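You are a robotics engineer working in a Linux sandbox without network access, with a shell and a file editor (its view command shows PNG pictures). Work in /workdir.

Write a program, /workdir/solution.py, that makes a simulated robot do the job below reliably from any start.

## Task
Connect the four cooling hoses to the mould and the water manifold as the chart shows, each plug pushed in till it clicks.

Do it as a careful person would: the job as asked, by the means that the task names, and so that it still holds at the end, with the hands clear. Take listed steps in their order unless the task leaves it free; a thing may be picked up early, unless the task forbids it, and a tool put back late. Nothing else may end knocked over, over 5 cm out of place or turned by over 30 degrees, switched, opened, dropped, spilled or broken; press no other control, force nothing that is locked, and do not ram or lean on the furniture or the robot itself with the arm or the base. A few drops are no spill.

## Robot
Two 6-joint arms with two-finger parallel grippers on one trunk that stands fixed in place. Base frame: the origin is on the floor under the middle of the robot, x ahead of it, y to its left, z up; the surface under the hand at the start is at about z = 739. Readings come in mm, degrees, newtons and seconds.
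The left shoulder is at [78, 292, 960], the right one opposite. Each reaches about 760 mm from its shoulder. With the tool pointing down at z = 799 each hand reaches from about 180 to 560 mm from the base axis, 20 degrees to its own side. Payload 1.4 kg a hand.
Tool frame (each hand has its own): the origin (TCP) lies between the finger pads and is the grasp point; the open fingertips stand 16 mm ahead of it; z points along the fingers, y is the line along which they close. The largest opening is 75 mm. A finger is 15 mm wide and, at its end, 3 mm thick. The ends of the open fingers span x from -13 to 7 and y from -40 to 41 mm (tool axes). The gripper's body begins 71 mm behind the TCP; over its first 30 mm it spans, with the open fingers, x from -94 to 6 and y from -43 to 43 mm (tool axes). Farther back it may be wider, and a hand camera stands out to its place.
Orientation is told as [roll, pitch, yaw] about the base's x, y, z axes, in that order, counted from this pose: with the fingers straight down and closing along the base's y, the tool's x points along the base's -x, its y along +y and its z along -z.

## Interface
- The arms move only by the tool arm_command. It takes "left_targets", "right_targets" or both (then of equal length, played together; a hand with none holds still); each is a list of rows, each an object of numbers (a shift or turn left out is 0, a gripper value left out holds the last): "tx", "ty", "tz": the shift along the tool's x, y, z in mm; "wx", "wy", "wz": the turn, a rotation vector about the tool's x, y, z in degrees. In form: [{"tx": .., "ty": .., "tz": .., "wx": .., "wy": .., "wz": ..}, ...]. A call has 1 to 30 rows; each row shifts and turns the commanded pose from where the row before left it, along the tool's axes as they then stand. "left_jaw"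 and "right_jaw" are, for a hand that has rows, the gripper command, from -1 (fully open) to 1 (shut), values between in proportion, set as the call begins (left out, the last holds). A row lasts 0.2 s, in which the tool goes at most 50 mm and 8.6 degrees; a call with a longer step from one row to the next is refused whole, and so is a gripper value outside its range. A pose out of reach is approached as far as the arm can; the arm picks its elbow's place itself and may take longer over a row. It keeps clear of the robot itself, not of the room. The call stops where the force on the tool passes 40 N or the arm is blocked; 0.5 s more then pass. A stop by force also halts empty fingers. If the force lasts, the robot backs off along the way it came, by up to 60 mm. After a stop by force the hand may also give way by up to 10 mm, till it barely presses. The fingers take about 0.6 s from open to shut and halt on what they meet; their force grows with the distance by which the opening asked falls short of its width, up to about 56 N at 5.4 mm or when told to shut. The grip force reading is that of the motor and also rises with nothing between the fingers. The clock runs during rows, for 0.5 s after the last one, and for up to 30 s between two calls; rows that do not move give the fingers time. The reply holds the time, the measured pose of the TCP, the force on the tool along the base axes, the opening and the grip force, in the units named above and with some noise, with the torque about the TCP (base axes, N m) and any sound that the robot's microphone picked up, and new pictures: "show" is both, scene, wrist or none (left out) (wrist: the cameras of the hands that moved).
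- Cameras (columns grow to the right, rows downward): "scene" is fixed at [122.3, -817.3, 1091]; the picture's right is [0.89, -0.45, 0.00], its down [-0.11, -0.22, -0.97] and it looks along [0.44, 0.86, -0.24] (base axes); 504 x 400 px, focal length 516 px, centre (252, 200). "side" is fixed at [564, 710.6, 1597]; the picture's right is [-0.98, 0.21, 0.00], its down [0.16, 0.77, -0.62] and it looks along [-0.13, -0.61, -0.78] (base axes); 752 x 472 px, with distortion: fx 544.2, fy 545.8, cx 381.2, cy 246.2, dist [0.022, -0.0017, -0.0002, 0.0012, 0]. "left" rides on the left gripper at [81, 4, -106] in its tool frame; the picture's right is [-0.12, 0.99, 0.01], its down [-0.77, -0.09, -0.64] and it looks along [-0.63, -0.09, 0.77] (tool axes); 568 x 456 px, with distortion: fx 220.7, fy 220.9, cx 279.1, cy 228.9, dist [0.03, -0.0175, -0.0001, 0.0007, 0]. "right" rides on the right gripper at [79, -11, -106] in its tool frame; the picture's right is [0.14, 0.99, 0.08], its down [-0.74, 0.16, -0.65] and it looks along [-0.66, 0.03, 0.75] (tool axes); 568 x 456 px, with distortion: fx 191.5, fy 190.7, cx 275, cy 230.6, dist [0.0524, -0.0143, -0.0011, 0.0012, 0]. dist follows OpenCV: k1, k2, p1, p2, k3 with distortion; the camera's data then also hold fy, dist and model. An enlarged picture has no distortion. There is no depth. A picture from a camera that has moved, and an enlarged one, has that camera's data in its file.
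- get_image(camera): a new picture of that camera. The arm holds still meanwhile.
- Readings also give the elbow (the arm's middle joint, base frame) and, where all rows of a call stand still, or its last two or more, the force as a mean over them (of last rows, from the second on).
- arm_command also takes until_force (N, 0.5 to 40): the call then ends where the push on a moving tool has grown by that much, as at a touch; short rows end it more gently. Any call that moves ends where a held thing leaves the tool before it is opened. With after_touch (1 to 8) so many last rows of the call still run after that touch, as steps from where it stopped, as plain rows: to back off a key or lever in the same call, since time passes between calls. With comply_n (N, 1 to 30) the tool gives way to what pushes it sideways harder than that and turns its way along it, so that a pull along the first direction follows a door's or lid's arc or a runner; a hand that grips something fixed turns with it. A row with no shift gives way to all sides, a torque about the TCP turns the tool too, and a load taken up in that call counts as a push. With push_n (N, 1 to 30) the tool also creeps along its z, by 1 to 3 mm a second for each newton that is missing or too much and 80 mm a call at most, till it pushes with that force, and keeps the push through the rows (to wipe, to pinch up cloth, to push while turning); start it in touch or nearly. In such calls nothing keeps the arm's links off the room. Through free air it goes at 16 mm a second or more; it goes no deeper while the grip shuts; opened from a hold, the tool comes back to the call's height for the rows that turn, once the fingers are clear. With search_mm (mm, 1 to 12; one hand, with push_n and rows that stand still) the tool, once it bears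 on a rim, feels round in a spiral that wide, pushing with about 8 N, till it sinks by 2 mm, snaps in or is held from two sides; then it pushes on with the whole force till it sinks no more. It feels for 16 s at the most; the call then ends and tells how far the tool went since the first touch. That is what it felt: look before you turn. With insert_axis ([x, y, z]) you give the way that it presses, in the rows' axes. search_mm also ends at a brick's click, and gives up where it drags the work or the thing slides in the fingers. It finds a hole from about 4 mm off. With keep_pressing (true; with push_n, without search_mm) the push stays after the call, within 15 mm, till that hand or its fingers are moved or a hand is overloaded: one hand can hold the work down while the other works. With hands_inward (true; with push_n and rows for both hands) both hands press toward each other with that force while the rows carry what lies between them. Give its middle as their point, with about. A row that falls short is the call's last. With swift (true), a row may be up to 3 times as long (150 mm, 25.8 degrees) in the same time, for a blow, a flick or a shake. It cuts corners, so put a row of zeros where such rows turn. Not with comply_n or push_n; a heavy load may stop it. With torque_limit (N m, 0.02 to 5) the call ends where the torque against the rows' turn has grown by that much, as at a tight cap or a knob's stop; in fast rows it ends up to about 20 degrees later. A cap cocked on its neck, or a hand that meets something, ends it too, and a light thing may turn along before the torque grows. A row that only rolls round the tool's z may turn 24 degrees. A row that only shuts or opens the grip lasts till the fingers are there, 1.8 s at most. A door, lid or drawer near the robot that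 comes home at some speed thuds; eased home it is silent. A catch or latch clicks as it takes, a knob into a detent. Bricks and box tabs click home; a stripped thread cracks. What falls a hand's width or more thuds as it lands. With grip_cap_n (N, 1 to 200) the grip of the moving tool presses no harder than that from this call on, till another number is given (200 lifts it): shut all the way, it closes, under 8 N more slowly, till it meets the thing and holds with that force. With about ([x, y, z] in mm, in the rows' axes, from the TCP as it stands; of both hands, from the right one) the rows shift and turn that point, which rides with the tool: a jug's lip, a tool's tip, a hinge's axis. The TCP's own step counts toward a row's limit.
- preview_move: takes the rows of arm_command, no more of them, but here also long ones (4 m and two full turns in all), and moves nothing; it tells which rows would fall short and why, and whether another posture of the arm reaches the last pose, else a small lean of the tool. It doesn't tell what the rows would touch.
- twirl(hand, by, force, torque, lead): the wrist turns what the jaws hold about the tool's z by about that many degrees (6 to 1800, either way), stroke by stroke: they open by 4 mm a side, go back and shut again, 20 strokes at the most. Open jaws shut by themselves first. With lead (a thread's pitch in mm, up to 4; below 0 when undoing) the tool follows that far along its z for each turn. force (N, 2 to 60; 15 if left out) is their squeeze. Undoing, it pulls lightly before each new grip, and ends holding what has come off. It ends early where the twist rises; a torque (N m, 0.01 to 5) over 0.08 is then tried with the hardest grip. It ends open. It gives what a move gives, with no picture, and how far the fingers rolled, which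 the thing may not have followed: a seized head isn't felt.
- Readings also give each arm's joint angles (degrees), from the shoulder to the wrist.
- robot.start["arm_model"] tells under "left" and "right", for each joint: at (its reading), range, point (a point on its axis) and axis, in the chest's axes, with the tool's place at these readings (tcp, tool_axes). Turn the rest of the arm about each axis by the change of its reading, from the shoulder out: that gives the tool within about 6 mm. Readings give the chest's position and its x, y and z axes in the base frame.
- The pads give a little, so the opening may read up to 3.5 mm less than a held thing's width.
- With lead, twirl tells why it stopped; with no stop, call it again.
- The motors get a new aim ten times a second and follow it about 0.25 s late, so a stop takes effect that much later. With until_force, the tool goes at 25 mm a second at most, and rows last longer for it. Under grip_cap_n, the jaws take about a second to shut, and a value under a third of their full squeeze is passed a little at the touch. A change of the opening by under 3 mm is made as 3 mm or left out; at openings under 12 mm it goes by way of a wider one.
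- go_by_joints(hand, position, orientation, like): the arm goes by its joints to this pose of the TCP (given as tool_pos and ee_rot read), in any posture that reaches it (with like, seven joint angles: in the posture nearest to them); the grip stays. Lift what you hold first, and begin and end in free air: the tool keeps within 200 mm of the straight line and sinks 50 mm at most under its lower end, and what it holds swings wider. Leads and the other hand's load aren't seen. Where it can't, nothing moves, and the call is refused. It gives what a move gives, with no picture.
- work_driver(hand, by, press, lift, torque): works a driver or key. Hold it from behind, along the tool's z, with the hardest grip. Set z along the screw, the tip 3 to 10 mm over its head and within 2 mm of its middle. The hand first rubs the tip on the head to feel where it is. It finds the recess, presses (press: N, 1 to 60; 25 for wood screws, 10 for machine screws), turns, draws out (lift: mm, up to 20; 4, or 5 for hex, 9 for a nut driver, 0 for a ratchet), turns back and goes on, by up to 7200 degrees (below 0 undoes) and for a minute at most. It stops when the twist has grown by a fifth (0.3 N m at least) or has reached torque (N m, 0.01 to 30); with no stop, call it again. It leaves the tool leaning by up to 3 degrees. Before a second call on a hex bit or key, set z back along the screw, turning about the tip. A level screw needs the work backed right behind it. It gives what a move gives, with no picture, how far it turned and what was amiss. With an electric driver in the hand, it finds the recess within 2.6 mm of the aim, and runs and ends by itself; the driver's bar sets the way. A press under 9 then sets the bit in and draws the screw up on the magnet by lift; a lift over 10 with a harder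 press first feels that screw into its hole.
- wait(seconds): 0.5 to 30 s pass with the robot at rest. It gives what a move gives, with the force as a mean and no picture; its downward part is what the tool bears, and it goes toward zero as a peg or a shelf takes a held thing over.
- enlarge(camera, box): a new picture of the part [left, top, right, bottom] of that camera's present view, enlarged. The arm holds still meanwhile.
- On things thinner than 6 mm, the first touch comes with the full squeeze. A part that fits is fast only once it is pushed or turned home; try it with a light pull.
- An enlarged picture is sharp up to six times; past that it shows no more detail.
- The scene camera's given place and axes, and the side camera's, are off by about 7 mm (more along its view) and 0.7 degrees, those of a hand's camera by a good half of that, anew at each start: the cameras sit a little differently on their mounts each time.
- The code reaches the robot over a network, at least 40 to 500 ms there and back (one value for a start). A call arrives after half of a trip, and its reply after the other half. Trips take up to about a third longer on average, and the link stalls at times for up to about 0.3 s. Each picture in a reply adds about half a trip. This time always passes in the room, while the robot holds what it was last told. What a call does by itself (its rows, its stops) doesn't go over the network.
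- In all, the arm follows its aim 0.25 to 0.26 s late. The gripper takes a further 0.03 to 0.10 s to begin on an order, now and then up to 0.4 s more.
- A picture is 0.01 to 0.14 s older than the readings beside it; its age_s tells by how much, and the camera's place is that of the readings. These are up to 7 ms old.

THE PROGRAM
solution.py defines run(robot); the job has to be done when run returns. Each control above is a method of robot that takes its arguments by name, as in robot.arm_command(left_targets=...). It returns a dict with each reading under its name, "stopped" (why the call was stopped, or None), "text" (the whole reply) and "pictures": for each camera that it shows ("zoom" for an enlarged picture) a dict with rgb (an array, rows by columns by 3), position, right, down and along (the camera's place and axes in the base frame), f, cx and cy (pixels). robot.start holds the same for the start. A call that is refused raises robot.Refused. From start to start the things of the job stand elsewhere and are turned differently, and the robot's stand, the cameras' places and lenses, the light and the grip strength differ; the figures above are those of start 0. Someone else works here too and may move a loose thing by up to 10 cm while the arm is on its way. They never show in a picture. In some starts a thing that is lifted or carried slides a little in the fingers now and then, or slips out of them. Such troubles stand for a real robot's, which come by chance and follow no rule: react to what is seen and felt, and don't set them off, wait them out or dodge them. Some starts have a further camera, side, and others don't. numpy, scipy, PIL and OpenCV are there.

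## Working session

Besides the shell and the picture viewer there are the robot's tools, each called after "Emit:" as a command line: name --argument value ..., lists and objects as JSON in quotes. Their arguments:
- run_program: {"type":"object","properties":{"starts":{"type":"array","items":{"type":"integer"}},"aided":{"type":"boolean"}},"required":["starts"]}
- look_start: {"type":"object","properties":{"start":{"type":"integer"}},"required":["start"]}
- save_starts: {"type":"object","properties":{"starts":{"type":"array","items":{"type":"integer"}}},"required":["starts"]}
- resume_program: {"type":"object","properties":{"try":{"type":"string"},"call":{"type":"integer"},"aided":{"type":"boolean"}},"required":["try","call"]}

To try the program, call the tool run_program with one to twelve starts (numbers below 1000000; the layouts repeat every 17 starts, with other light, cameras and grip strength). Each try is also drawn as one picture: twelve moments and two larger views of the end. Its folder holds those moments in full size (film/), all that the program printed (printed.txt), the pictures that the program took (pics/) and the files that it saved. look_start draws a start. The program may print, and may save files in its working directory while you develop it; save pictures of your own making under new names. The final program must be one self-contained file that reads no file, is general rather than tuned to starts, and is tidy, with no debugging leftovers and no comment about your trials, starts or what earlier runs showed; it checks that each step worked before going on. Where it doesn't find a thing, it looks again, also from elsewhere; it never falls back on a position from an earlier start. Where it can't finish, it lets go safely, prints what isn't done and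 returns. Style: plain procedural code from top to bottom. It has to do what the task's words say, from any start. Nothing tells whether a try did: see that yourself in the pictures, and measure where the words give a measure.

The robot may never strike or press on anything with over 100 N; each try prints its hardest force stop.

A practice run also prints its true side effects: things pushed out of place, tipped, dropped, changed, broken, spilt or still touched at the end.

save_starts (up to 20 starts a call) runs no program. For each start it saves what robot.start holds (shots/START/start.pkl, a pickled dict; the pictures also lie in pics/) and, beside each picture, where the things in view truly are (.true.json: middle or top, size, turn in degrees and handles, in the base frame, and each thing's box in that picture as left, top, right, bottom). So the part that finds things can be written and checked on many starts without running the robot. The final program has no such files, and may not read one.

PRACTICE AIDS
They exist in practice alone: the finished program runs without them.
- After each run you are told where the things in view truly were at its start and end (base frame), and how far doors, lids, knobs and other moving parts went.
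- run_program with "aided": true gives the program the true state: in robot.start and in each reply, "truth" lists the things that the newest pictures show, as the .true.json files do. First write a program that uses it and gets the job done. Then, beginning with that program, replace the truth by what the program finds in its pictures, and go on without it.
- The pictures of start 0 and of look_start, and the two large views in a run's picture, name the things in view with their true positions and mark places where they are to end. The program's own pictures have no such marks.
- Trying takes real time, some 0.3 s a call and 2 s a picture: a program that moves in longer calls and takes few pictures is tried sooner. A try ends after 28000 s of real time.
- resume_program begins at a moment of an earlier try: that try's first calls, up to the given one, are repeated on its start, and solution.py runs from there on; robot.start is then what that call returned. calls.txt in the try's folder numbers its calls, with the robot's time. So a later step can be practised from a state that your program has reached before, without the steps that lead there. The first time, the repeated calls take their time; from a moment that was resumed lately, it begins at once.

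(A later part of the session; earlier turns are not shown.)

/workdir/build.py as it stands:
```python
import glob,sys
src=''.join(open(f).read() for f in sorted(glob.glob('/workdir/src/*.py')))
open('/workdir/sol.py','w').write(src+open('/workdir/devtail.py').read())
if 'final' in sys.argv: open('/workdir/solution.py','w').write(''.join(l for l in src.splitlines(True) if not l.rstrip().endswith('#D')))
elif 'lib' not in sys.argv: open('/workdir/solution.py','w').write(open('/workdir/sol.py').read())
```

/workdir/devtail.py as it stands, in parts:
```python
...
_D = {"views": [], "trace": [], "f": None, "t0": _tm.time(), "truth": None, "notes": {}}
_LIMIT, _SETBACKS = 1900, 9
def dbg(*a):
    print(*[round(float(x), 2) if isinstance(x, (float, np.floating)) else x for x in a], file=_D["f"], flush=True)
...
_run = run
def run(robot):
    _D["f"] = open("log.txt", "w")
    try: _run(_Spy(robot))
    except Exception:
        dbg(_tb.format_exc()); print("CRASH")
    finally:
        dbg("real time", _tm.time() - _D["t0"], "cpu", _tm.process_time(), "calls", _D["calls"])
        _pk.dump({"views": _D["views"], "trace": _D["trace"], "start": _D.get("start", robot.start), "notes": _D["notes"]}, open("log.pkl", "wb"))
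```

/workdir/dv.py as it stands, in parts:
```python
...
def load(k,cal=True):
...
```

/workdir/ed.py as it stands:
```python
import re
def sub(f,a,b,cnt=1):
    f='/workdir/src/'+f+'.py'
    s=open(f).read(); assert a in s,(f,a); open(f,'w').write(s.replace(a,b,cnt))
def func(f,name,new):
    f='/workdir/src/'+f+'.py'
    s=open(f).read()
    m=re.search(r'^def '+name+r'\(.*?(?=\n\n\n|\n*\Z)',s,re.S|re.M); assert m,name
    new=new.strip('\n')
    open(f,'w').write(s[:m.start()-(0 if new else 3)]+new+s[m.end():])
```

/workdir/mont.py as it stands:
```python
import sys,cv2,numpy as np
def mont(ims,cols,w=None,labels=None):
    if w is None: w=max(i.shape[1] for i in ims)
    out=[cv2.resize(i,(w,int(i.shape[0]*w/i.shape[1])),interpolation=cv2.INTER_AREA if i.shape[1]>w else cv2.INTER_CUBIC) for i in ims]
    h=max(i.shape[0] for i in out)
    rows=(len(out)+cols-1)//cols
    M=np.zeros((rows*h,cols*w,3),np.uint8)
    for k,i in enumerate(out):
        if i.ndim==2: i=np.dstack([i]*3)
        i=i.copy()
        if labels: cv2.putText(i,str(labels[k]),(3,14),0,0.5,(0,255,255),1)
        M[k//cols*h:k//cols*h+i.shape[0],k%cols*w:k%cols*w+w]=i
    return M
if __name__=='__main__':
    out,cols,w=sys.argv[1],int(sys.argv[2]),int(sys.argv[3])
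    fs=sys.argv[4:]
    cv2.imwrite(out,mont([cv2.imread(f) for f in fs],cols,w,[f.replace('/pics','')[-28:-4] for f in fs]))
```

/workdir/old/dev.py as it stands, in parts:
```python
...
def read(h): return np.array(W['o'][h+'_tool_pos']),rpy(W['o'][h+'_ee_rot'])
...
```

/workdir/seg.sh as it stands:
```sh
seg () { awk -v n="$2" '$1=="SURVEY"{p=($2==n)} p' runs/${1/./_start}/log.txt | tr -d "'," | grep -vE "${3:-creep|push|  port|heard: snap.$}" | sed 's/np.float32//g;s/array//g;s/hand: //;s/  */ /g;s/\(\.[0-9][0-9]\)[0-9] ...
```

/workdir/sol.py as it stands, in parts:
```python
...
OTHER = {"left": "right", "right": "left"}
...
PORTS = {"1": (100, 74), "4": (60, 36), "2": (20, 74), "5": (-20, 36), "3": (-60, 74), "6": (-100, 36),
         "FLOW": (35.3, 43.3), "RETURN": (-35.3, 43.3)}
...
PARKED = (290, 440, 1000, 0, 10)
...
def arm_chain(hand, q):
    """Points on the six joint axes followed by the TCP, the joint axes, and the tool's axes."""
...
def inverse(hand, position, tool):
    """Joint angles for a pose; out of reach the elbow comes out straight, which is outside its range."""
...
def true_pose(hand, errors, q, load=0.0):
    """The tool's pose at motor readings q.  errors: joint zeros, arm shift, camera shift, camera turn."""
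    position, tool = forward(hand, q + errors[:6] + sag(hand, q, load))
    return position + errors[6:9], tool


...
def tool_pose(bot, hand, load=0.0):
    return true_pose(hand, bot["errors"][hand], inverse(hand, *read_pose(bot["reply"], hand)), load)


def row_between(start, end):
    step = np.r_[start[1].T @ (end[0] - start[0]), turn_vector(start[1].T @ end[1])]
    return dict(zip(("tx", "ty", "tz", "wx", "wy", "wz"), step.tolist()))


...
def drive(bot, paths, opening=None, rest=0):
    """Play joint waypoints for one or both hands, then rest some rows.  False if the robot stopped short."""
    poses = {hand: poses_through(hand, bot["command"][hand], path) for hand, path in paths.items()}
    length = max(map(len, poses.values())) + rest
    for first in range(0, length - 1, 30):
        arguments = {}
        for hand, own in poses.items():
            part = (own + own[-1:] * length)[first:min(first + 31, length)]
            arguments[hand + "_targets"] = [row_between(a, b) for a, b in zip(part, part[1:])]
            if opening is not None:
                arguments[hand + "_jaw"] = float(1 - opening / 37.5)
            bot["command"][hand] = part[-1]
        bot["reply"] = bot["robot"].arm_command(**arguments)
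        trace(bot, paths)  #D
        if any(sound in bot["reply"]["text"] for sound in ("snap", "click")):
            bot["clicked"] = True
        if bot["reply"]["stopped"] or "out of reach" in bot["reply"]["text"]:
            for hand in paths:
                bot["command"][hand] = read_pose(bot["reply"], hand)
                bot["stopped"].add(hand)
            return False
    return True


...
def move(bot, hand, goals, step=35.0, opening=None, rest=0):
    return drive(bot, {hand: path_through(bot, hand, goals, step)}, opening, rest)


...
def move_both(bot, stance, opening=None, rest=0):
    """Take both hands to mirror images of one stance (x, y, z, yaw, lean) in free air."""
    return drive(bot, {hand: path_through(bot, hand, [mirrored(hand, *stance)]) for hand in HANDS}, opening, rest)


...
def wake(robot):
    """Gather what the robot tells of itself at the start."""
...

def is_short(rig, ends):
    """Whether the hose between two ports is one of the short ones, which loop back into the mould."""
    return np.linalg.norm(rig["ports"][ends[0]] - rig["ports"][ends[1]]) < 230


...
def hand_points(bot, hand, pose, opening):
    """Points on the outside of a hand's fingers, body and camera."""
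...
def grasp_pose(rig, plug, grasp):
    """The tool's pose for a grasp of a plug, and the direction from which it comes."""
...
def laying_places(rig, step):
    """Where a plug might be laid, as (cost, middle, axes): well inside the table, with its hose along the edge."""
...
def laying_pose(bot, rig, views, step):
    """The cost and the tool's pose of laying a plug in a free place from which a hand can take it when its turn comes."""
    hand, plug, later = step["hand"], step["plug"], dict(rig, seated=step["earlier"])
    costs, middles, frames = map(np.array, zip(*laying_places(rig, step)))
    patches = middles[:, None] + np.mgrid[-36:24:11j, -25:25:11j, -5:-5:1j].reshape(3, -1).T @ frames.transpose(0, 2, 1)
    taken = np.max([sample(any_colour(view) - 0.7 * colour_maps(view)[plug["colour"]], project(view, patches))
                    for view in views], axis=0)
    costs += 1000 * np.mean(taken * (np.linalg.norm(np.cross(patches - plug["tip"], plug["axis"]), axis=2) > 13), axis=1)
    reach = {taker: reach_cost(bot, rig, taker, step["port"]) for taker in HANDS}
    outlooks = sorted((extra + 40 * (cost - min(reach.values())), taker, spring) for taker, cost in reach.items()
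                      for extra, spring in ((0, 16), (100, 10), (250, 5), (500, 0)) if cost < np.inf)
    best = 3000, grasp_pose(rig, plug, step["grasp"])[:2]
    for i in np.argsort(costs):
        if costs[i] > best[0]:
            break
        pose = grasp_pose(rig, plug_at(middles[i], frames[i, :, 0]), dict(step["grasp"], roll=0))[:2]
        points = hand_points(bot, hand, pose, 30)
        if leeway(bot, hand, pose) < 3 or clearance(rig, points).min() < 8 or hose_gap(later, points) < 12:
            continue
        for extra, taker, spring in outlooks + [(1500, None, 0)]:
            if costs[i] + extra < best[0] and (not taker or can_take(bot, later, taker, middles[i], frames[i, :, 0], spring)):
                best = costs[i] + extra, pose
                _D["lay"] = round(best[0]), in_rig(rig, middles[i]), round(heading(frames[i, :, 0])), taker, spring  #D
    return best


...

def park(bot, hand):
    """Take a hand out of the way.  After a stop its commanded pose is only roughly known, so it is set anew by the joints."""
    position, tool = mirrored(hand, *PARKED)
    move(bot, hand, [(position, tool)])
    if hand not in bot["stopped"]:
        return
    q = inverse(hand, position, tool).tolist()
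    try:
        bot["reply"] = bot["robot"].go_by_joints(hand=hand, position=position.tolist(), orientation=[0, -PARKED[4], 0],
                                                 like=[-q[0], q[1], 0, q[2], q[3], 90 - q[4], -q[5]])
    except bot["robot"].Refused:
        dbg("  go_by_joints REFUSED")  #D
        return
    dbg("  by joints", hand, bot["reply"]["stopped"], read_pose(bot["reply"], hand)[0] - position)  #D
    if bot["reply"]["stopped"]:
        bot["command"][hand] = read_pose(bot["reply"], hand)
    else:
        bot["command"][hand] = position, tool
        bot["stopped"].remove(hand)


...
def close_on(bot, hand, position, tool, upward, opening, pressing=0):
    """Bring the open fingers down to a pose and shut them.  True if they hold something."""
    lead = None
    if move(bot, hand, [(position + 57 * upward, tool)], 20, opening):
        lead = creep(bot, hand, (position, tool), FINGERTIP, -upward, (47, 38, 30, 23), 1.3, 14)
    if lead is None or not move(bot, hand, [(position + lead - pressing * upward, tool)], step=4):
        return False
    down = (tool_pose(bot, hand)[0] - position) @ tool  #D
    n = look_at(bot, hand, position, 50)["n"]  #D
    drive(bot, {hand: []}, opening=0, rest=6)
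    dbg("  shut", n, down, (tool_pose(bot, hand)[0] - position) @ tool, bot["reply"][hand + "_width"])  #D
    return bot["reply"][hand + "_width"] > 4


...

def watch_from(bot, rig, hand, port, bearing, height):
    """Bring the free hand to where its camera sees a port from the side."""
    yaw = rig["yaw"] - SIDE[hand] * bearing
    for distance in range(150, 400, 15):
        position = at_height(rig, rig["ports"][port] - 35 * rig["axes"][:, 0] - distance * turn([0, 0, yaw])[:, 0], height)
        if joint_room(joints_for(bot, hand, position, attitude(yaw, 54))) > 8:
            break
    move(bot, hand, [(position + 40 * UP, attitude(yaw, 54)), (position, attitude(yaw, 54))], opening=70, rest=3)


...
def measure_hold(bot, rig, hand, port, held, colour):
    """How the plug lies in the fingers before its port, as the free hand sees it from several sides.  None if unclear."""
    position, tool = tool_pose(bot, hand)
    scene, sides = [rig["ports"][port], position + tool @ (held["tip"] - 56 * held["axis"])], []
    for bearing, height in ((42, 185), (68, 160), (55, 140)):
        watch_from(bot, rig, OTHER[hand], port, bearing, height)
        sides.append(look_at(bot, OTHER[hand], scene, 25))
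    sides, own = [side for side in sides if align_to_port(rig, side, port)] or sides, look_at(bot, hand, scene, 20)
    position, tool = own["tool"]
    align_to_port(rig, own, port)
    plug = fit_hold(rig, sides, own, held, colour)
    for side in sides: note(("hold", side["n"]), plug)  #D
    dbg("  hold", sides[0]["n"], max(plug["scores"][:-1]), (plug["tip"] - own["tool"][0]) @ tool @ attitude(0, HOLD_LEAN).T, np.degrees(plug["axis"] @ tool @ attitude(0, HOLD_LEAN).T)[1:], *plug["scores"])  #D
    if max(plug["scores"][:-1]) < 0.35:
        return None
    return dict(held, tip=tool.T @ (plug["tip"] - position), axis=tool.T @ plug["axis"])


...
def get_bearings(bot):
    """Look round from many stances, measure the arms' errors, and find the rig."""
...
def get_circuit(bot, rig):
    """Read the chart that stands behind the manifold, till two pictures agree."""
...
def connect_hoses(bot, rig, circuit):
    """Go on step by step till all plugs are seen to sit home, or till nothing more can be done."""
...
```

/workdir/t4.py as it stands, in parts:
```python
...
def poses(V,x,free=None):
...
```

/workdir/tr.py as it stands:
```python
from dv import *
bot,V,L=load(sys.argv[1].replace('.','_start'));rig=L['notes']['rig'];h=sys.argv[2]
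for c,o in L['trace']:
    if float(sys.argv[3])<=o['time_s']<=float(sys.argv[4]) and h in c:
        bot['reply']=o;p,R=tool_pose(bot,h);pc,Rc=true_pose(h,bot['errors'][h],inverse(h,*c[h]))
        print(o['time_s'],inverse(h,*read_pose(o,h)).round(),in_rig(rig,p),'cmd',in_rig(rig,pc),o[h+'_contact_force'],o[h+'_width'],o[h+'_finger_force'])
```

```bash
cd /workdir && . ./seg.sh; W=170; seg 030.44 185; python3 tr.py 030.44 right 1015 1050 | cut -c1-170;  python3 tr.py 030.44 left 1020 1050 | cut -c1-170| tail -4; seg 028.23 140 | tail -8; python3 tr.py 028.23 left 750 790 | cut -c1-170; cat dv.py
```

```text
SURVEY 185 call 641 4 [(b -147 202 9 76 96)]
options [(1 1 l True 202) (13 1 l False 202)]
 above 189 [(([-140. 229.9 10.2]) [(0.96)])]
 behind 190 [-140. 229.7 10.3] 2.22 0.97 0.69 [0 35.0 0 44.0 7 30]
 shut 191 [-1.4 -0.6 -1.4] [-1.4 3.3 -1. ] 17.5
 !! t 1034.8 call 664 [stopped in row 22 (left hand): the arm was blocked (arm near the other arm); the commanded pose is now the measured one]
 hold 192 0.79 [45.5 -0.3 -8.6] [-0.5 -2. ] 0.69 0.68 0.79 0.59
 fits 14.16 14.16
 aimed 196 0 0.5 [ 5.1 -1.4 2.3]
 entered [1.6 1. 0. ]
 eased [14.3 -1.1 0.2] True 18
 by joints right None [1.1 0.5 1.3]
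STEP - 1 left ready True
 seated 1 [(0.78 -1.4) (0.37 -1.3)]
 seated 4 [(0.78 1.8) (0.39 0.1)]
 seated 2 [(0.12 0.9) (0.56 -1.2)]
 seated 5 [(0.76 2.3) (0.45 1.1)]
 seated 3 [(0.77 -0.5) (0.73 -0.7)]
 seated 6 [(0.75 2.4) (0.75 2.0)]
 seated FLOW [(0.61 0.9) (0.65 0.1)]
 seated RETURN [(0.61 0.7) (0.62 -0.4)]
real time 1806.46 cpu 139.85 calls 711
1034.8 [59. 34. 80.  9. 12. 13.] [-145.4    4.2  209. ] cmd [-146.7    5.4  185. ] [-0.5, 0.8, -0.8] 69.7 0.1
1037.5 [ 46.  40.  80.   5. -20. -11.] [-91.5 -31.  169.2] cmd [-91.4 -33.3 160. ] [-0.1, 0.4, 1.0] 69.7 0.1
1039.8 [52. 38. 89. -5. -5.  1.] [-119.4  -14.2  149.3] cmd [-121.3  -17.1  139.9] [0.0, 0.9, -0.3] 69.7 0.0
1044.9 [ -3.  20. 124.  -2.  -6.  -6.] [-54.8 104.4  86.5] cmd [-49.3 102.9  88.9] [-1.9, 0.4, -1.0] 17.5 55.2
1045.7 [ -3.  21. 123.  -2.  -6.  -6.] [-51.7 104.2  86.9] cmd [-46.6 102.9  88.7] [-1.5, -0.8, -0.5] 17.5 55.5
1046.5 [ -2.  21. 122.  -2.  -6.  -6.] [-50.3 104.7  86.3] cmd [-44.6 102.9  88.3] [-2.7, -0.3, -0.8] 17.5 55.1
1048.5 [ -2.  22. 121.  -1.  -6.  -6.] [-44.3 105.2  86. ] cmd [-37.4 102.9  88.3] [-2.0, 0.4, -0.7] 17.5 55.0
 shut 146 [-0.8 0.5 -0.9] [-0.8 1.6 -0.5] 17.2
 !! t 771.8 call 493 [stopped in row 23 (left hand): the arm was blocked (arm near the other arm); the commanded pose is now the measured one]
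 hold 147 0.75 [ 46.7 0.2 -10.7] [ 0.3 -2.4] 0.69 0.71 0.75 0.55
 fits 19.98 19.98
 aimed 151 0 0.5 [ 5.3 -2.7 0.4]
 entered [2.7 0.4 0.1]
 eased [14.4 0.6 0.2] True 18
STEP - RETURN right ready True
771.8 [-68.  50.  50.  27. -16.  -7.] [-147.5 -207.5  221.2] cmd [-146.5 -215.7  185. ] [0.8, -2.0, -0.5] 69.8 0.2
774.5 [-55.  52.  58.  15.  16.  17.] [ -90.2 -176.7  169.8] cmd [ -91.2 -177.   160. ] [0.0, -0.1, 0.4] 69.8 0.1
776.8 [-62.  50.  67.   6.   0.   5.] [-121.1 -195.   151.4] cmd [-121.1 -193.2  140. ] [0.0, 0.0, 0.7] 69.8 0.0
import sol,pickle,types,sys,time,os,cv2,numpy as np
from sol import *
from mont import mont
def up(v,im=None):
    im=v['rgb'][...,::-1] if im is None else im
    return np.ascontiguousarray(im[::-1,::-1])
sol._D['f']=sys.stdout
import glob
class Lazy(dict):
    def __missing__(s,k):
        if k!='rgb': raise KeyError(k)
        return np.ascontiguousarray(cv2.imread(s['file'])[...,::-1])
def load(k,cal=True):
    L=pickle.load(open(f'data/{k}.pkl' if isinstance(k,int) else f'runs/{k}/log.pkl','rb'))
    bot=wake(types.SimpleNamespace(start=L['start']))
    if 'errors' in L['notes']: bot['errors']=L['notes']['errors']
    elif cal and os.path.exists(f'data/e{k}.pkl'): bot['errors']=pickle.load(open(f'data/e{k}.pkl','rb'))
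    V=[place_view(bot,Lazy(v)) for v in L['views']]
    if not isinstance(k,int):
        for v,f in zip(V,sorted(glob.glob(f'runs/{k}/pics/*_zoom.png'),key=lambda f:int(os.path.basename(f).split('_')[0]))): v['file']=f
    return bot,V,L
def truth_plugs(T):
    out=[]
    for t in T or []:
        if 'plug' in t['name']: out.append((t['name'].split()[0],np.array(t['centre'],float)))
    return out
def draw(v,p,size,im=None,crop=42,W=150):
    c=project(v,middle_of(p));r=crop*v['f']/((middle_of(p)-v['eye'])@v['axes'][:,2]);z=W/2/r
    im=cv2.warpAffine(v['rgb'][...,::-1],np.float32([[z,0,W/2-z*c[0]],[0,z,W/2-z*c[1]]]),(W,W),flags=cv2.INTER_CUBIC)
    for u in project(v,outline(v,p['tip'],p['axis'],size)[0][0]): cv2.circle(im,tuple((((u-c)*z+W/2)*16).astype(int)),10,(255,0,255),-1,16,4)
    return up(v,im)
```

```bash
cd /workdir && cat > nr.py <<'EOF'
from dv import *
out=[]
for d in sorted(glob.glob('runs/028_start*')+glob.glob('runs/030_start*')):
    bot,V,L=load(os.path.basename(d));rig=L['notes']['rig']
    for c,o in L['trace']:
        bot['reply']=o
        for h in c:
            if o[h+'_width']>65 and 14<o[OTHER[h]+'_width']<20:
                w=true_pose(h,bot['errors'][h],inverse(h,*c[h])); k=tool_pose(bot,OTHER[h])
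                a=hand_points(bot,h,w,70); b=hand_points(bot,OTHER[h],k,17)
                D=cdist(a,b); i,j=np.unravel_index(D.argmin(),D.shape)
                pts=arm_chain(OTHER[h],inverse(OTHER[h],*k))[0]
                seg=np.vstack([np.linspace(pts[n],pts[n+1],12) for n in (2,3,5)])
                out.append((D.min(),cdist(a,seg).min(),d[5:],o['time_s'],h,o['stopped'],(a[i]-w[0])@w[1],(b[j]-k[0])@k[1]))
out.sort(key=lambda x:x[0])
for x in out[:14]: print(round(x[0]),round(x[1]),*x[2:])
print([ (round(x[0]),round(x[1])) for x in out if x[5]], len(out))
EOF
python3 nr.py | cut -c1-200
```

```text
26 69 030_start44 162.2 right None [-6.  37.5 13.7] [   6.  -44. -115.]
27 61 030_start44 1034.8 right stopped in row 22 (left hand): the arm was blocked (arm near the other arm); the commanded pose is now the measured one [-6.  37.5 13.7] [   6.  -44. -115.]
28 64 028_start34 910.9 right None [-6.  37.5 13.7] [   6.  -44. -115.]
28 79 030_start44 658.2 right None [-6.  37.5 13.7] [   6.  -44. -115.]
28 77 028_start23 158.2 right None [-6.  37.5 13.7] [   6.  -44. -115.]
28 72 028_start34 120.4 right None [-6.  37.5 13.7] [   6.  -44. -115.]
29 77 030_start46 116.1 right None [-6.  37.5 13.7] [   6.  -44. -115.]
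29 72 028_start27 180.4 right None [-6.  37.5 13.7] [   6.  -44. -115.]
29 76 030_start52 454.0 left None [ -6.  -37.5  13.7] [   6.   44. -115.]
29 74 030_start52 170.0 right None [-6.  37.5 13.7] [   6.  -44. -115.]
29 72 030_start46 1143.0 right None [-6.  37.5 13.7] [   6.  -44. -115.]
30 77 030_start63 118.0 right None [-6.  37.5 13.7] [   6.  -44. -115.]
30 67 028_start32 1392.8 right None [-6.  37.5 13.7] [   6.  -44. -115.]
30 79 028_start26 172.2 right None [-6.  37.5 13.7] [   6.  -44. -115.]
[(27, 61), (51, 50)] 795
```

```bash
cd /workdir && cat > e30.py <<'EOF'
from ed import *
import re,glob
sub('g_act','''    drive(bot, {hand: []}, opening=0, rest=6)
    dbg("  shut", n, down, (tool_pose(bot, hand)[0] - position) @ tool, bot["reply"][hand + "_width"])  #D
    return bot["reply"][hand + "_width"] > 4
''','''    dbg("  down", n, down)  #D
    return shut(bot, hand)
''')
sub('g_act','''    drive(bot, {hand: []}, opening=0, rest=6)
    dbg("  gripped", bot["reply"][hand + "_width"])  #D
    lifted = bot["reply"][hand + "_width"] > 4 and move(''','''    lifted = shut(bot, hand) and move(''')
sub('g_act','''def park(bot, hand):''','''def shut(bot, hand):
    """Shut the fingers, once more if a stop halts them.  True if they hold something."""
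    if not drive(bot, {hand: []}, opening=0, rest=6):
        drive(bot, {hand: []}, opening=0, rest=6)
    dbg("  shut", bot["reply"][hand + "_width"])  #D
    return bot["reply"][hand + "_width"] > 4


def park(bot, hand):''')
sub('g_act','def watch_from(bot, rig, hand, port, bearing, height):','def watch_from(bot, rig, hand, port, bearing, nearest, height):')
sub('g_act','for distance in range(150, 400, 15):','for distance in range(nearest, 400, 15):')
sub('g_act','''    for bearing, height in ((42, 185), (68, 160), (55, 140)):
        watch_from(bot, rig, OTHER[hand], port, bearing, height)''','''    for viewpoint in ((42, 175, 185), (68, 150, 160), (55, 150, 140)):
        watch_from(bot, rig, OTHER[hand], port, *viewpoint)''')
func('d_rig','is_short','''def is_short(ends):
    """Whether the hose between two ports is one of the short ones, which loop back into the mould."""
    return all(port.isdigit() for port in ends)
''')
for f in glob.glob('src/*.py'):
    s=open(f).read(); open(f,'w').write(s.replace('is_short(rig, ','is_short('))
sub('d_rig','''next(mate for mate in rig["seated"] if rig["seated"][mate] == colour and is_short((port, mate)))''','''next((mate for mate in rig["seated"] if rig["seated"][mate] == colour and is_short((port, mate))), port)''')
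sub('f_plan','''    costs, middles, frames = map(np.array, zip(*laying_places(rig, step)))
''','''    places, best = list(laying_places(rig, step)), (3000, grasp_pose(rig, plug, step["grasp"])[:2])
    if not places:
        return best
    costs, middles, frames = map(np.array, zip(*places))
''')
sub('f_plan','''    best = 3000, grasp_pose(rig, plug, step["grasp"])[:2]
''','')
func('z_run','run','''def run(robot):
    bot, rig, circuit = wake(robot), None, None
    try:
        rig = get_bearings(bot)
        circuit = None if rig is None else get_circuit(bot, rig)
        dbg(circuit)  #D
        if circuit is not None:
            connect_hoses(bot, rig, circuit)
    except robot.Refused as refusal:
        print("The robot refused a call:", refusal)
    move_both(bot, PARKED, opening=75, rest=3)
    if circuit is None:
        print("No hose is connected:", "the mould was not found." if rig is None else "the chart could not be read.")
    elif len(rig["seated"]) < len(PORTS) or rig["unlatched"]:
        print("Not connected:", ", ".join(port for port in PORTS if port not in rig["seated"] or port in rig["unlatched"]))
    else:
        print("All four hoses are connected.")
''')
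sub('b_kin','''        arguments = {}
        for hand, own in poses.items():
            part = (own + own[-1:] * length)[first:min(first + 31, length)]
            arguments[hand + "_targets"] = [row_between(a, b) for a, b in zip(part, part[1:])]
            if opening is not None:
                arguments[hand + "_jaw"] = float(1 - opening / 37.5)
            bot["command"][hand] = part[-1]
        bot["reply"] = bot["robot"].arm_command(**arguments)
''','''        parts = {hand: (own + own[-1:] * length)[first:min(first + 31, length)] for hand, own in poses.items()}
        rows = {hand + "_targets": [row_between(a, b) for a, b in zip(part, part[1:])] for hand, part in parts.items()}
        jaws = {hand + "_jaw": float(1 - opening / 37.5) for hand in parts if opening is not None}
        bot["reply"] = bot["robot"].arm_command(**rows, **jaws)
        bot["command"].update({hand: part[-1] for hand, part in parts.items()})
''')
EOF
python3 e30.py && sed -i 's/_LIMIT, _SETBACKS = 1900, 9/_LIMIT, _SETBACKS = 2300, 18/' devtail.py && python3 build.py && python3 -c "import sol" && cat st.py
```

```text
import sys,glob,re
for r in sys.argv[1:]:
  for d in sorted(glob.glob(f'runs/{r}_start*'),key=lambda d:int(d.split('start')[1])):
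    out=[];cur=''
    for l in open(d+'/log.txt'):
        w=l.split()
        if not w: continue
        if w[0]=='SURVEY': cur=f'@{w[1]}:'
        elif w[0] in('above','behind','hose','air') and w[-1]=='None': cur+=w[0][:2].upper()
        elif w[0]=='shut': cur+='' if abs(float(w[-1])-16.7)<1.8 else f'w{float(w[-1]):.0f}'
        elif w[0]=='held': cur+='H'
        elif w[0]=='gripped': cur+='' if 5<float(w[-1])<9 else f'g{float(w[-1]):.0f}'
        elif w[0]=='eased': cur+='.' if 'True' in l else 'x'
        elif w[0]=='!!' and 'snap' not in l: cur+='(thud)' if 'thud' in l else '(stop)' if 'stopped' in l else '(reach)' if 'reach' in l else '(!)'
        elif w[0]=='STEP': out.append(f"{w[2][0]}{w[3][0]}{'' if w[4]=='ready' else '~'+w[4]}{cur}{'' if w[5]=='True' else 'FAIL'}");cur=''
        elif w[0]=='Traceback': out.append('CRASH')
        elif w[0]=='real': out.append(f'[{float(w[2]):.0f}s]')
    print(d[5:],re.sub(r'(\(reach\))+','(reach)',' '.join(out)))
```

```bash
cd /workdir && sed -i "s/if abs(float(w\[-1\])-16.7)<1.8 else/if abs(float(w[-1])-16.7)<1.8 or 5<float(w[-1])<9 else/" st.py && grep -n "'shut'" st.py
```

```text
10:        elif w[0]=='shut': cur+='' if abs(float(w[-1])-16.7)<1.8 or 5<float(w[-1])<9 else f'w{float(w[-1]):.0f}'
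```

Emit:
run_program --starts '[53,54,55,56,57,58,59,60,61,62,66,68]' --aided true

```text
start 53: the program ran to its end; ended at 1164 s after 739 calls; force stops 0; side effects: none; picture: runs/031_start53/film.png
truly, at the start (base frame, mm): blue hose middle [363.0, 164.0, 749.0]; blue hose plug middle [299.0, 440.0, 751.0], turned 13.0 degrees; blue hose plug middle [421.0, -115.0, 752.0], turned -148.0 degrees; red hose middle [400.0, -12.0, 747.0]; red hose plug middle [397.0, 263.0, 751.0], turned -1.0 degrees; red hose plug middle [408.0, -286.0, 751.0], turned 178.0 degrees; yellow hose middle [465.0, 298.0, 748.0]; yellow hose plug middle [475.0, 436.0, 751.0], turned -159.0 degrees; yellow hose plug middle [454.0, 153.0, 751.0], turned -1.0 degrees; green hose middle [345.0, -82.0, 748.0]; green hose plug middle [342.0, 57.0, 751.0], turned 6.0 degrees; green hose plug middle [331.0, -221.0, 751.0], turned 177.0 degrees; cooling chart middle [817.0, -158.0, 883.0], turned -80.0 degrees
truly, at the end (base frame, mm): blue hose middle [360.0, 89.0, 782.0]; blue hose plug middle [464.0, 275.0, 819.0], turned -83.0 degrees; blue hose plug middle [497.0, -69.0, 788.0], turned -91.0 degrees; red hose middle [381.0, 33.0, 767.0]; red hose plug middle [468.0, 234.0, 781.0], turned -83.0 degrees; red hose plug middle [504.0, -140.0, 788.0], turned 100.0 degrees; yellow hose middle [404.0, 124.0, 783.0]; yellow hose plug middle [484.0, 72.0, 781.0], turned -84.0 degrees; yellow hose plug middle [471.0, 194.0, 819.0], turned -94.0 degrees; green hose middle [398.0, 127.0, 798.0]; green hose plug middle [476.0, 154.0, 781.0], turned -86.0 degrees; green hose plug middle [479.0, 112.0, 819.0], turned -83.0 degrees
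All four hoses are connected.

start 54: the program ran to its end; ended at 1090 s after 705 calls; force stops 0; side effects: none; picture: runs/031_start54/film.png
truly, at the start (base frame, mm): blue hose middle [337.0, 101.0, 736.0]; blue hose plug middle [370.0, 384.0, 741.0], turned -9.0 degrees; blue hose plug middle [308.0, -183.0, 741.0], turned -4.0 degrees; red hose middle [383.0, -12.0, 737.0]; red hose plug middle [446.0, 254.0, 741.0], turned -20.0 degrees; red hose plug middle [348.0, -283.0, 741.0], turned -11.0 degrees; yellow hose middle [492.0, 270.0, 738.0]; yellow hose plug middle [554.0, 408.0, 741.0], turned -30.0 degrees; yellow hose plug middle [445.0, 125.0, 741.0], turned 165.0 degrees; green hose middle [445.0, -141.0, 738.0]; green hose plug middle [474.0, -2.0, 741.0], turned 168.0 degrees; green hose plug middle [414.0, -279.0, 741.0], turned -16.0 degrees
truly, at the end (base frame, mm): blue hose middle [353.0, 66.0, 771.0]; blue hose plug middle [484.0, 234.0, 810.0], turned -91.0 degrees; blue hose plug middle [465.0, -111.0, 778.0], turned -126.0 degrees; red hose middle [366.0, 6.0, 757.0]; red hose plug middle [482.0, 193.0, 771.0], turned -91.0 degrees; red hose plug middle [461.0, -183.0, 778.0], turned 91.0 degrees; yellow hose middle [398.0, 97.0, 775.0]; yellow hose plug middle [480.0, 153.0, 809.0], turned -79.0 degrees; yellow hose plug middle [473.0, 30.0, 770.0], turned 94.0 degrees; green hose middle [396.0, 91.0, 788.0]; green hose plug middle [478.0, 112.0, 771.0], turned 87.0 degrees; green hose plug middle [475.0, 70.0, 809.0], turned 92.0 degrees
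All four hoses are connected.

start 55: the program ran to its end; ended at 1159 s after 671 calls; force stops 0; side effects: none; picture: runs/031_start55/film.png
truly, at the start (base frame, mm): blue hose middle [331.0, 20.0, 749.0]; blue hose plug middle [318.0, 302.0, 754.0], turned -4.0 degrees; blue hose plug middle [390.0, -255.0, 754.0], turned -163.0 degrees; red hose middle [470.0, -117.0, 751.0]; red hose plug middle [477.0, 157.0, 755.0], turned -82.0 degrees; red hose plug middle [459.0, -391.0, 754.0], turned 9.0 degrees; yellow hose middle [468.0, 78.0, 750.0]; yellow hose plug middle [507.0, 223.0, 754.0], turned 162.0 degrees; yellow hose plug middle [428.0, -68.0, 754.0], turned -13.0 degrees; green hose middle [425.0, -260.0, 750.0]; green hose plug middle [421.0, -121.0, 754.0], turned 18.0 degrees; green hose plug middle [420.0, -399.0, 754.0], turned 5.0 degrees
truly, at the end (base frame, mm): blue hose middle [353.0, -64.0, 783.0]; blue hose plug middle [480.0, 107.0, 820.0], turned -91.0 degrees; blue hose plug middle [469.0, -236.0, 790.0], turned -100.0 degrees; red hose middle [366.0, -120.0, 769.0]; red hose plug middle [479.0, 67.0, 782.0], turned -90.0 degrees; red hose plug middle [466.0, -306.0, 790.0], turned -101.0 degrees; yellow hose middle [397.0, -27.0, 787.0]; yellow hose plug middle [473.0, -90.0, 782.0], turned 81.0 degrees; yellow hose plug middle [477.0, 28.0, 819.0], turned 94.0 degrees; green hose middle [396.0, -30.0, 801.0]; green hose plug middle [476.0, -11.0, 783.0], turned 94.0 degrees; green hose plug middle [475.0, -52.0, 820.0], turned 106.0 degrees
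All four hoses are connected.

start 56: the program ran to its end; ended at 1143 s after 766 calls; force stops 0; side effects: none; picture: runs/031_start56/film.png
truly, at the start (base frame, mm): blue hose middle [449.0, 94.0, 745.0]; blue hose plug middle [450.0, 372.0, 742.0], turned -169.0 degrees; blue hose plug middle [367.0, -171.0, 742.0], turned -36.0 degrees; red hose middle [360.0, -10.0, 738.0]; red hose plug middle [371.0, 263.0, 742.0], turned 6.0 degrees; red hose plug middle [344.0, -283.0, 742.0], turned 7.0 degrees; yellow hose middle [481.0, 138.0, 739.0]; yellow hose plug middle [503.0, 286.0, 742.0], turned -5.0 degrees; yellow hose plug middle [430.0, -3.0, 742.0], turned 154.0 degrees; green hose middle [435.0, -166.0, 739.0]; green hose plug middle [403.0, -31.0, 742.0], turned 92.0 degrees; green hose plug middle [438.0, -297.0, 742.0], turned -22.0 degrees
truly, at the end (base frame, mm): blue hose middle [367.0, -18.0, 771.0]; blue hose plug middle [496.0, 140.0, 808.0], turned 90.0 degrees; blue hose plug middle [478.0, -202.0, 777.0], turned 73.0 degrees; red hose middle [375.0, -83.0, 765.0]; red hose plug middle [493.0, 100.0, 771.0], turned -92.0 degrees; red hose plug middle [474.0, -271.0, 778.0], turned -116.0 degrees; yellow hose middle [409.0, 6.0, 780.0]; yellow hose plug middle [491.0, 62.0, 807.0], turned -64.0 degrees; yellow hose plug middle [485.0, -56.0, 770.0], turned 88.0 degrees; green hose middle [410.0, -1.0, 788.0]; green hose plug middle [489.0, 23.0, 771.0], turned 87.0 degrees; green hose plug middle [487.0, -17.0, 807.0], turned 96.0 degrees
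All four hoses are connected.

start 57: the program ran to its end; ended at 1007 s after 595 calls; force stops 0; side effects: none; picture: runs/031_start57/film.png
truly, at the start (base frame, mm): blue hose middle [349.0, -16.0, 747.0]; blue hose plug middle [358.0, 267.0, 752.0], turned 11.0 degrees; blue hose plug middle [303.0, -297.0, 752.0], turned -12.0 degrees; red hose middle [388.0, -174.0, 747.0]; red hose plug middle [406.0, 100.0, 752.0], turned -10.0 degrees; red hose plug middle [401.0, -448.0, 752.0], turned -179.0 degrees; yellow hose middle [486.0, 106.0, 748.0]; yellow hose plug middle [479.0, 251.0, 752.0], turned 19.0 degrees; yellow hose plug middle [464.0, -42.0, 752.0], turned 172.0 degrees; green hose middle [467.0, -404.0, 752.0]; green hose plug middle [458.0, -266.0, 752.0], turned -179.0 degrees; green hose plug middle [479.0, -533.0, 752.0], turned -36.0 degrees
truly, at the end (base frame, mm): blue hose middle [282.0, -297.0, 652.0]; blue hose plug middle [258.0, -257.0, 397.0], turned 4.0 degrees; blue hose plug middle [470.0, -323.0, 789.0], turned -101.0 degrees; red hose middle [268.0, -332.0, 665.0]; red hose plug middle [207.0, -261.0, 426.0], turned -21.0 degrees; red hose plug middle [461.0, -393.0, 789.0], turned -103.0 degrees; yellow hose middle [415.0, -116.0, 791.0]; yellow hose plug middle [487.0, -182.0, 782.0], turned -98.0 degrees; yellow hose plug middle [501.0, -60.0, 820.0], turned 104.0 degrees; green hose middle [415.0, -123.0, 799.0]; green hose plug middle [496.0, -101.0, 782.0], turned 83.0 degrees; green hose plug middle [491.0, -142.0, 820.0], turned 95.0 degrees
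Not connected: 1, 4

start 58: the program ran to its end; ended at 921 s after 613 calls; force stops 0; side effects: none; picture: runs/031_start58/film.png
truly, at the start (base frame, mm): blue hose middle [419.0, -2.0, 759.0]; blue hose plug middle [354.0, 271.0, 755.0], turned 18.0 degrees; blue hose plug middle [423.0, -282.0, 756.0], turned 180.0 degrees; red hose middle [418.0, 30.0, 751.0]; red hose plug middle [416.0, 303.0, 755.0], turned 0.0 degrees; red hose plug middle [448.0, -240.0, 755.0], turned 17.0 degrees; yellow hose middle [459.0, 266.0, 752.0]; yellow hose plug middle [486.0, 414.0, 755.0], turned 169.0 degrees; yellow hose plug middle [433.0, 118.0, 755.0], turned -9.0 degrees; green hose middle [470.0, -181.0, 754.0]; green hose plug middle [425.0, -48.0, 755.0], turned 18.0 degrees; green hose plug middle [505.0, -317.0, 755.0], turned -165.0 degrees
truly, at the end (base frame, mm): blue hose middle [383.0, -2.0, 784.0]; blue hose plug middle [490.0, 182.0, 820.0], turned -84.0 degrees; blue hose plug middle [519.0, -159.0, 790.0], turned -90.0 degrees; red hose middle [403.0, -54.0, 770.0]; red hose plug middle [493.0, 143.0, 783.0], turned -83.0 degrees; red hose plug middle [525.0, -227.0, 790.0], turned -139.0 degrees; yellow hose middle [424.0, 41.0, 788.0]; yellow hose plug middle [496.0, 105.0, 819.0], turned 85.0 degrees; yellow hose plug middle [506.0, -11.0, 783.0], turned 96.0 degrees; green hose middle [423.0, 39.0, 798.0]; green hose plug middle [499.0, 67.0, 783.0], turned 95.0 degrees; green hose plug middle [503.0, 27.0, 820.0], turned -85.0 degrees
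All four hoses are connected.

start 59: the program ran to its end; ended at 1220 s after 682 calls; force stops 0; side effects: none; picture: runs/031_start59/film.png
truly, at the start (base frame, mm): blue hose middle [386.0, 143.0, 737.0]; blue hose plug middle [352.0, 423.0, 741.0], turned 36.0 degrees; blue hose plug middle [407.0, -140.0, 741.0], turned 14.0 degrees; red hose middle [438.0, 107.0, 737.0]; red hose plug middle [413.0, 380.0, 741.0], turned 4.0 degrees; red hose plug middle [475.0, -164.0, 741.0], turned 17.0 degrees; yellow hose middle [500.0, 441.0, 738.0]; yellow hose plug middle [501.0, 591.0, 741.0], turned 2.0 degrees; yellow hose plug middle [489.0, 291.0, 741.0], turned 176.0 degrees; green hose middle [525.0, -77.0, 738.0]; green hose plug middle [458.0, 37.0, 741.0], turned 45.0 degrees; green hose plug middle [551.0, -212.0, 741.0], turned -172.0 degrees
truly, at the end (base frame, mm): blue hose middle [422.0, 148.0, 770.0]; blue hose plug middle [524.0, 334.0, 806.0], turned -83.0 degrees; blue hose plug middle [561.0, -7.0, 776.0], turned -91.0 degrees; red hose middle [443.0, 95.0, 756.0]; red hose plug middle [528.0, 295.0, 769.0], turned -81.0 degrees; red hose plug middle [568.0, -75.0, 776.0], turned 99.0 degrees; yellow hose middle [460.0, 187.0, 779.0]; yellow hose plug middle [545.0, 140.0, 769.0], turned -75.0 degrees; yellow hose plug middle [532.0, 256.0, 806.0], turned 110.0 degrees; green hose middle [462.0, 183.0, 790.0]; green hose plug middle [541.0, 178.0, 807.0], turned -83.0 degrees; green hose plug middle [536.0, 218.0, 769.0], turned -88.0 degrees
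All four hoses are connected.

start 60: the program ran to its end; ended at 1119 s after 714 calls; force stops 0; side effects: none; picture: runs/031_start60/film.png
truly, at the start (base frame, mm): blue hose middle [371.0, -95.0, 741.0]; blue hose plug middle [327.0, 178.0, 745.0], turned -160.0 degrees; blue hose plug middle [314.0, -368.0, 745.0], turned -24.0 degrees; red hose middle [444.0, -36.0, 741.0]; red hose plug middle [484.0, 236.0, 746.0], turned 16.0 degrees; red hose plug middle [395.0, -307.0, 745.0], turned 167.0 degrees; yellow hose middle [485.0, 185.0, 745.0]; yellow hose plug middle [512.0, 335.0, 745.0], turned 175.0 degrees; yellow hose plug middle [450.0, 36.0, 745.0], turned -17.0 degrees; green hose middle [450.0, -170.0, 742.0]; green hose plug middle [466.0, -28.0, 745.0], turned -6.0 degrees; green hose plug middle [440.0, -311.0, 745.0], turned 178.0 degrees
truly, at the end (base frame, mm): blue hose middle [358.0, -60.0, 775.0]; blue hose plug middle [477.0, 118.0, 815.0], turned -84.0 degrees; blue hose plug middle [483.0, -229.0, 783.0], turned -97.0 degrees; red hose middle [375.0, -120.0, 762.0]; red hose plug middle [478.0, 75.0, 775.0], turned -81.0 degrees; red hose plug middle [485.0, -302.0, 783.0], turned -123.0 degrees; yellow hose middle [404.0, -24.0, 778.0]; yellow hose plug middle [479.0, 34.0, 814.0], turned 91.0 degrees; yellow hose plug middle [481.0, -90.0, 775.0], turned 89.0 degrees; green hose middle [404.0, -21.0, 789.0]; green hose plug middle [480.0, -7.0, 776.0], turned -90.0 degrees; green hose plug middle [480.0, -50.0, 815.0], turned 94.0 degrees
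All four hoses are connected.

start 61: the program ran to its end; ended at 992 s after 672 calls; force stops 1, the hardest at 40 N; side effects: none; picture: runs/031_start61/film.png
truly, at the start (base frame, mm): blue hose middle [362.0, 219.0, 746.0]; blue hose plug middle [363.0, 504.0, 751.0], turned -2.0 degrees; blue hose plug middle [360.0, -67.0, 751.0], turned -2.0 degrees; red hose middle [434.0, 91.0, 746.0]; red hose plug middle [449.0, 364.0, 751.0], turned -13.0 degrees; red hose plug middle [492.0, -172.0, 751.0], turned -159.0 degrees; yellow hose middle [509.0, 267.0, 748.0]; yellow hose plug middle [525.0, 419.0, 751.0], turned 176.0 degrees; yellow hose plug middle [486.0, 116.0, 751.0], turned -10.0 degrees; green hose middle [548.0, -159.0, 748.0]; green hose plug middle [518.0, -22.0, 751.0], turned -171.0 degrees; green hose plug middle [619.0, -276.0, 751.0], turned 39.0 degrees
truly, at the end (base frame, mm): blue hose middle [406.0, 113.0, 782.0]; blue hose plug middle [516.0, 297.0, 821.0], turned -84.0 degrees; blue hose plug middle [540.0, -49.0, 789.0], turned -92.0 degrees; red hose middle [427.0, 56.0, 767.0]; red hose plug middle [520.0, 255.0, 781.0], turned -84.0 degrees; red hose plug middle [545.0, -123.0, 789.0], turned -99.0 degrees; yellow hose middle [447.0, 144.0, 792.0]; yellow hose plug middle [531.0, 88.0, 781.0], turned 90.0 degrees; yellow hose plug middle [522.0, 213.0, 821.0], turned 98.0 degrees; green hose middle [448.0, 138.0, 803.0]; green hose plug middle [527.0, 129.0, 822.0], turned -85.0 degrees; green hose plug middle [525.0, 172.0, 781.0], turned -93.0 degrees
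All four hoses are connected.

start 62: the program ran to its end; ended at 1011 s after 640 calls; force stops 0; side effects: none; picture: runs/031_start62/film.png
truly, at the start (base frame, mm): blue hose middle [352.0, 86.0, 750.0]; blue hose plug middle [347.0, 369.0, 754.0], turned -1.0 degrees; blue hose plug middle [368.0, -198.0, 754.0], turned 2.0 degrees; red hose middle [426.0, -19.0, 753.0]; red hose plug middle [391.0, 251.0, 755.0], turned -144.0 degrees; red hose plug middle [436.0, -293.0, 754.0], turned 1.0 degrees; yellow hose middle [418.0, 283.0, 751.0]; yellow hose plug middle [439.0, 434.0, 754.0], turned 174.0 degrees; yellow hose plug middle [398.0, 133.0, 754.0], turned -3.0 degrees; green hose middle [487.0, -47.0, 752.0]; green hose plug middle [494.0, 80.0, 754.0], turned -32.0 degrees; green hose plug middle [491.0, -184.0, 754.0], turned -174.0 degrees; cooling chart middle [803.0, -133.0, 878.0], turned -101.0 degrees
truly, at the end (base frame, mm): blue hose middle [392.0, 88.0, 779.0]; blue hose plug middle [510.0, 265.0, 821.0], turned -84.0 degrees; blue hose plug middle [514.0, -79.0, 790.0], turned 98.0 degrees; red hose middle [406.0, 33.0, 774.0]; red hose plug middle [511.0, 225.0, 783.0], turned -84.0 degrees; red hose plug middle [514.0, -150.0, 790.0], turned 148.0 degrees; yellow hose middle [434.0, 118.0, 795.0]; yellow hose plug middle [511.0, 184.0, 821.0], turned 88.0 degrees; yellow hose plug middle [512.0, 64.0, 782.0], turned 92.0 degrees; green hose middle [436.0, 112.0, 805.0]; green hose plug middle [512.0, 104.0, 821.0], turned -89.0 degrees; green hose plug middle [511.0, 145.0, 783.0], turned 88.0 degrees
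All four hoses are connected.

start 66: the program ran to its end; ended at 1314 s after 848 calls; force stops 0; side effects: none; picture: runs/031_start66/film.png
truly, at the start (base frame, mm): blue hose middle [275.0, 121.0, 725.0]; blue hose plug middle [270.0, 400.0, 748.0], turned 133.0 degrees; blue hose plug middle [328.0, -154.0, 745.0], turned 17.0 degrees; red hose middle [393.0, 8.0, 741.0]; red hose plug middle [411.0, 277.0, 745.0], turned 173.0 degrees; red hose plug middle [377.0, -258.0, 745.0], turned -19.0 degrees; yellow hose middle [450.0, 323.0, 742.0]; yellow hose plug middle [425.0, 454.0, 745.0], turned 23.0 degrees; yellow hose plug middle [456.0, 186.0, 745.0], turned 12.0 degrees; green hose middle [438.0, -66.0, 742.0]; green hose plug middle [446.0, 76.0, 745.0], turned 179.0 degrees; green hose plug middle [425.0, -207.0, 745.0], turned -5.0 degrees
truly, at the end (base frame, mm): blue hose middle [360.0, 71.0, 779.0]; blue hose plug middle [470.0, 256.0, 815.0], turned -84.0 degrees; blue hose plug middle [492.0, -90.0, 783.0], turned 96.0 degrees; red hose middle [384.0, 20.0, 766.0]; red hose plug middle [473.0, 214.0, 775.0], turned 93.0 degrees; red hose plug middle [496.0, -163.0, 783.0], turned 94.0 degrees; yellow hose middle [403.0, 103.0, 777.0]; yellow hose plug middle [483.0, 49.0, 775.0], turned 86.0 degrees; yellow hose plug middle [475.0, 173.0, 814.0], turned 109.0 degrees; green hose middle [399.0, 102.0, 794.0]; green hose plug middle [480.0, 89.0, 815.0], turned 94.0 degrees; green hose plug middle [478.0, 132.0, 776.0], turned -83.0 degrees
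All four hoses are connected.

start 68: the program ran to its end; ended at 1066 s after 606 calls; force stops 0; side effects: none; picture: runs/031_start68/film.png
truly, at the start (base frame, mm): blue hose middle [311.0, 59.0, 744.0]; blue hose plug middle [349.0, 340.0, 748.0], turned -16.0 degrees; blue hose plug middle [307.0, -226.0, 748.0], turned -180.0 degrees; red hose middle [389.0, 82.0, 744.0]; red hose plug middle [412.0, 356.0, 748.0], turned -4.0 degrees; red hose plug middle [363.0, -192.0, 748.0], turned 167.0 degrees; yellow hose middle [457.0, 258.0, 745.0]; yellow hose plug middle [455.0, 404.0, 748.0], turned -164.0 degrees; yellow hose plug middle [421.0, 112.0, 748.0], turned -14.0 degrees; green hose middle [445.0, -163.0, 745.0]; green hose plug middle [456.0, -22.0, 748.0], turned 177.0 degrees; green hose plug middle [450.0, -303.0, 748.0], turned 7.0 degrees
truly, at the end (base frame, mm): blue hose middle [352.0, 57.0, 780.0]; blue hose plug middle [483.0, 227.0, 818.0], turned -88.0 degrees; blue hose plug middle [465.0, -120.0, 786.0], turned 156.0 degrees; red hose middle [366.0, -2.0, 766.0]; red hose plug middle [481.0, 185.0, 779.0], turned -92.0 degrees; red hose plug middle [461.0, -193.0, 786.0], turned 88.0 degrees; yellow hose middle [399.0, 84.0, 782.0]; yellow hose plug middle [472.0, 18.0, 778.0], turned -92.0 degrees; yellow hose plug middle [479.0, 143.0, 818.0], turned 177.0 degrees; green hose middle [395.0, 80.0, 797.0]; green hose plug middle [477.0, 102.0, 779.0], turned 87.0 degrees; green hose plug middle [474.0, 59.0, 818.0], turned 90.0 degrees
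All four hoses are connected.
```

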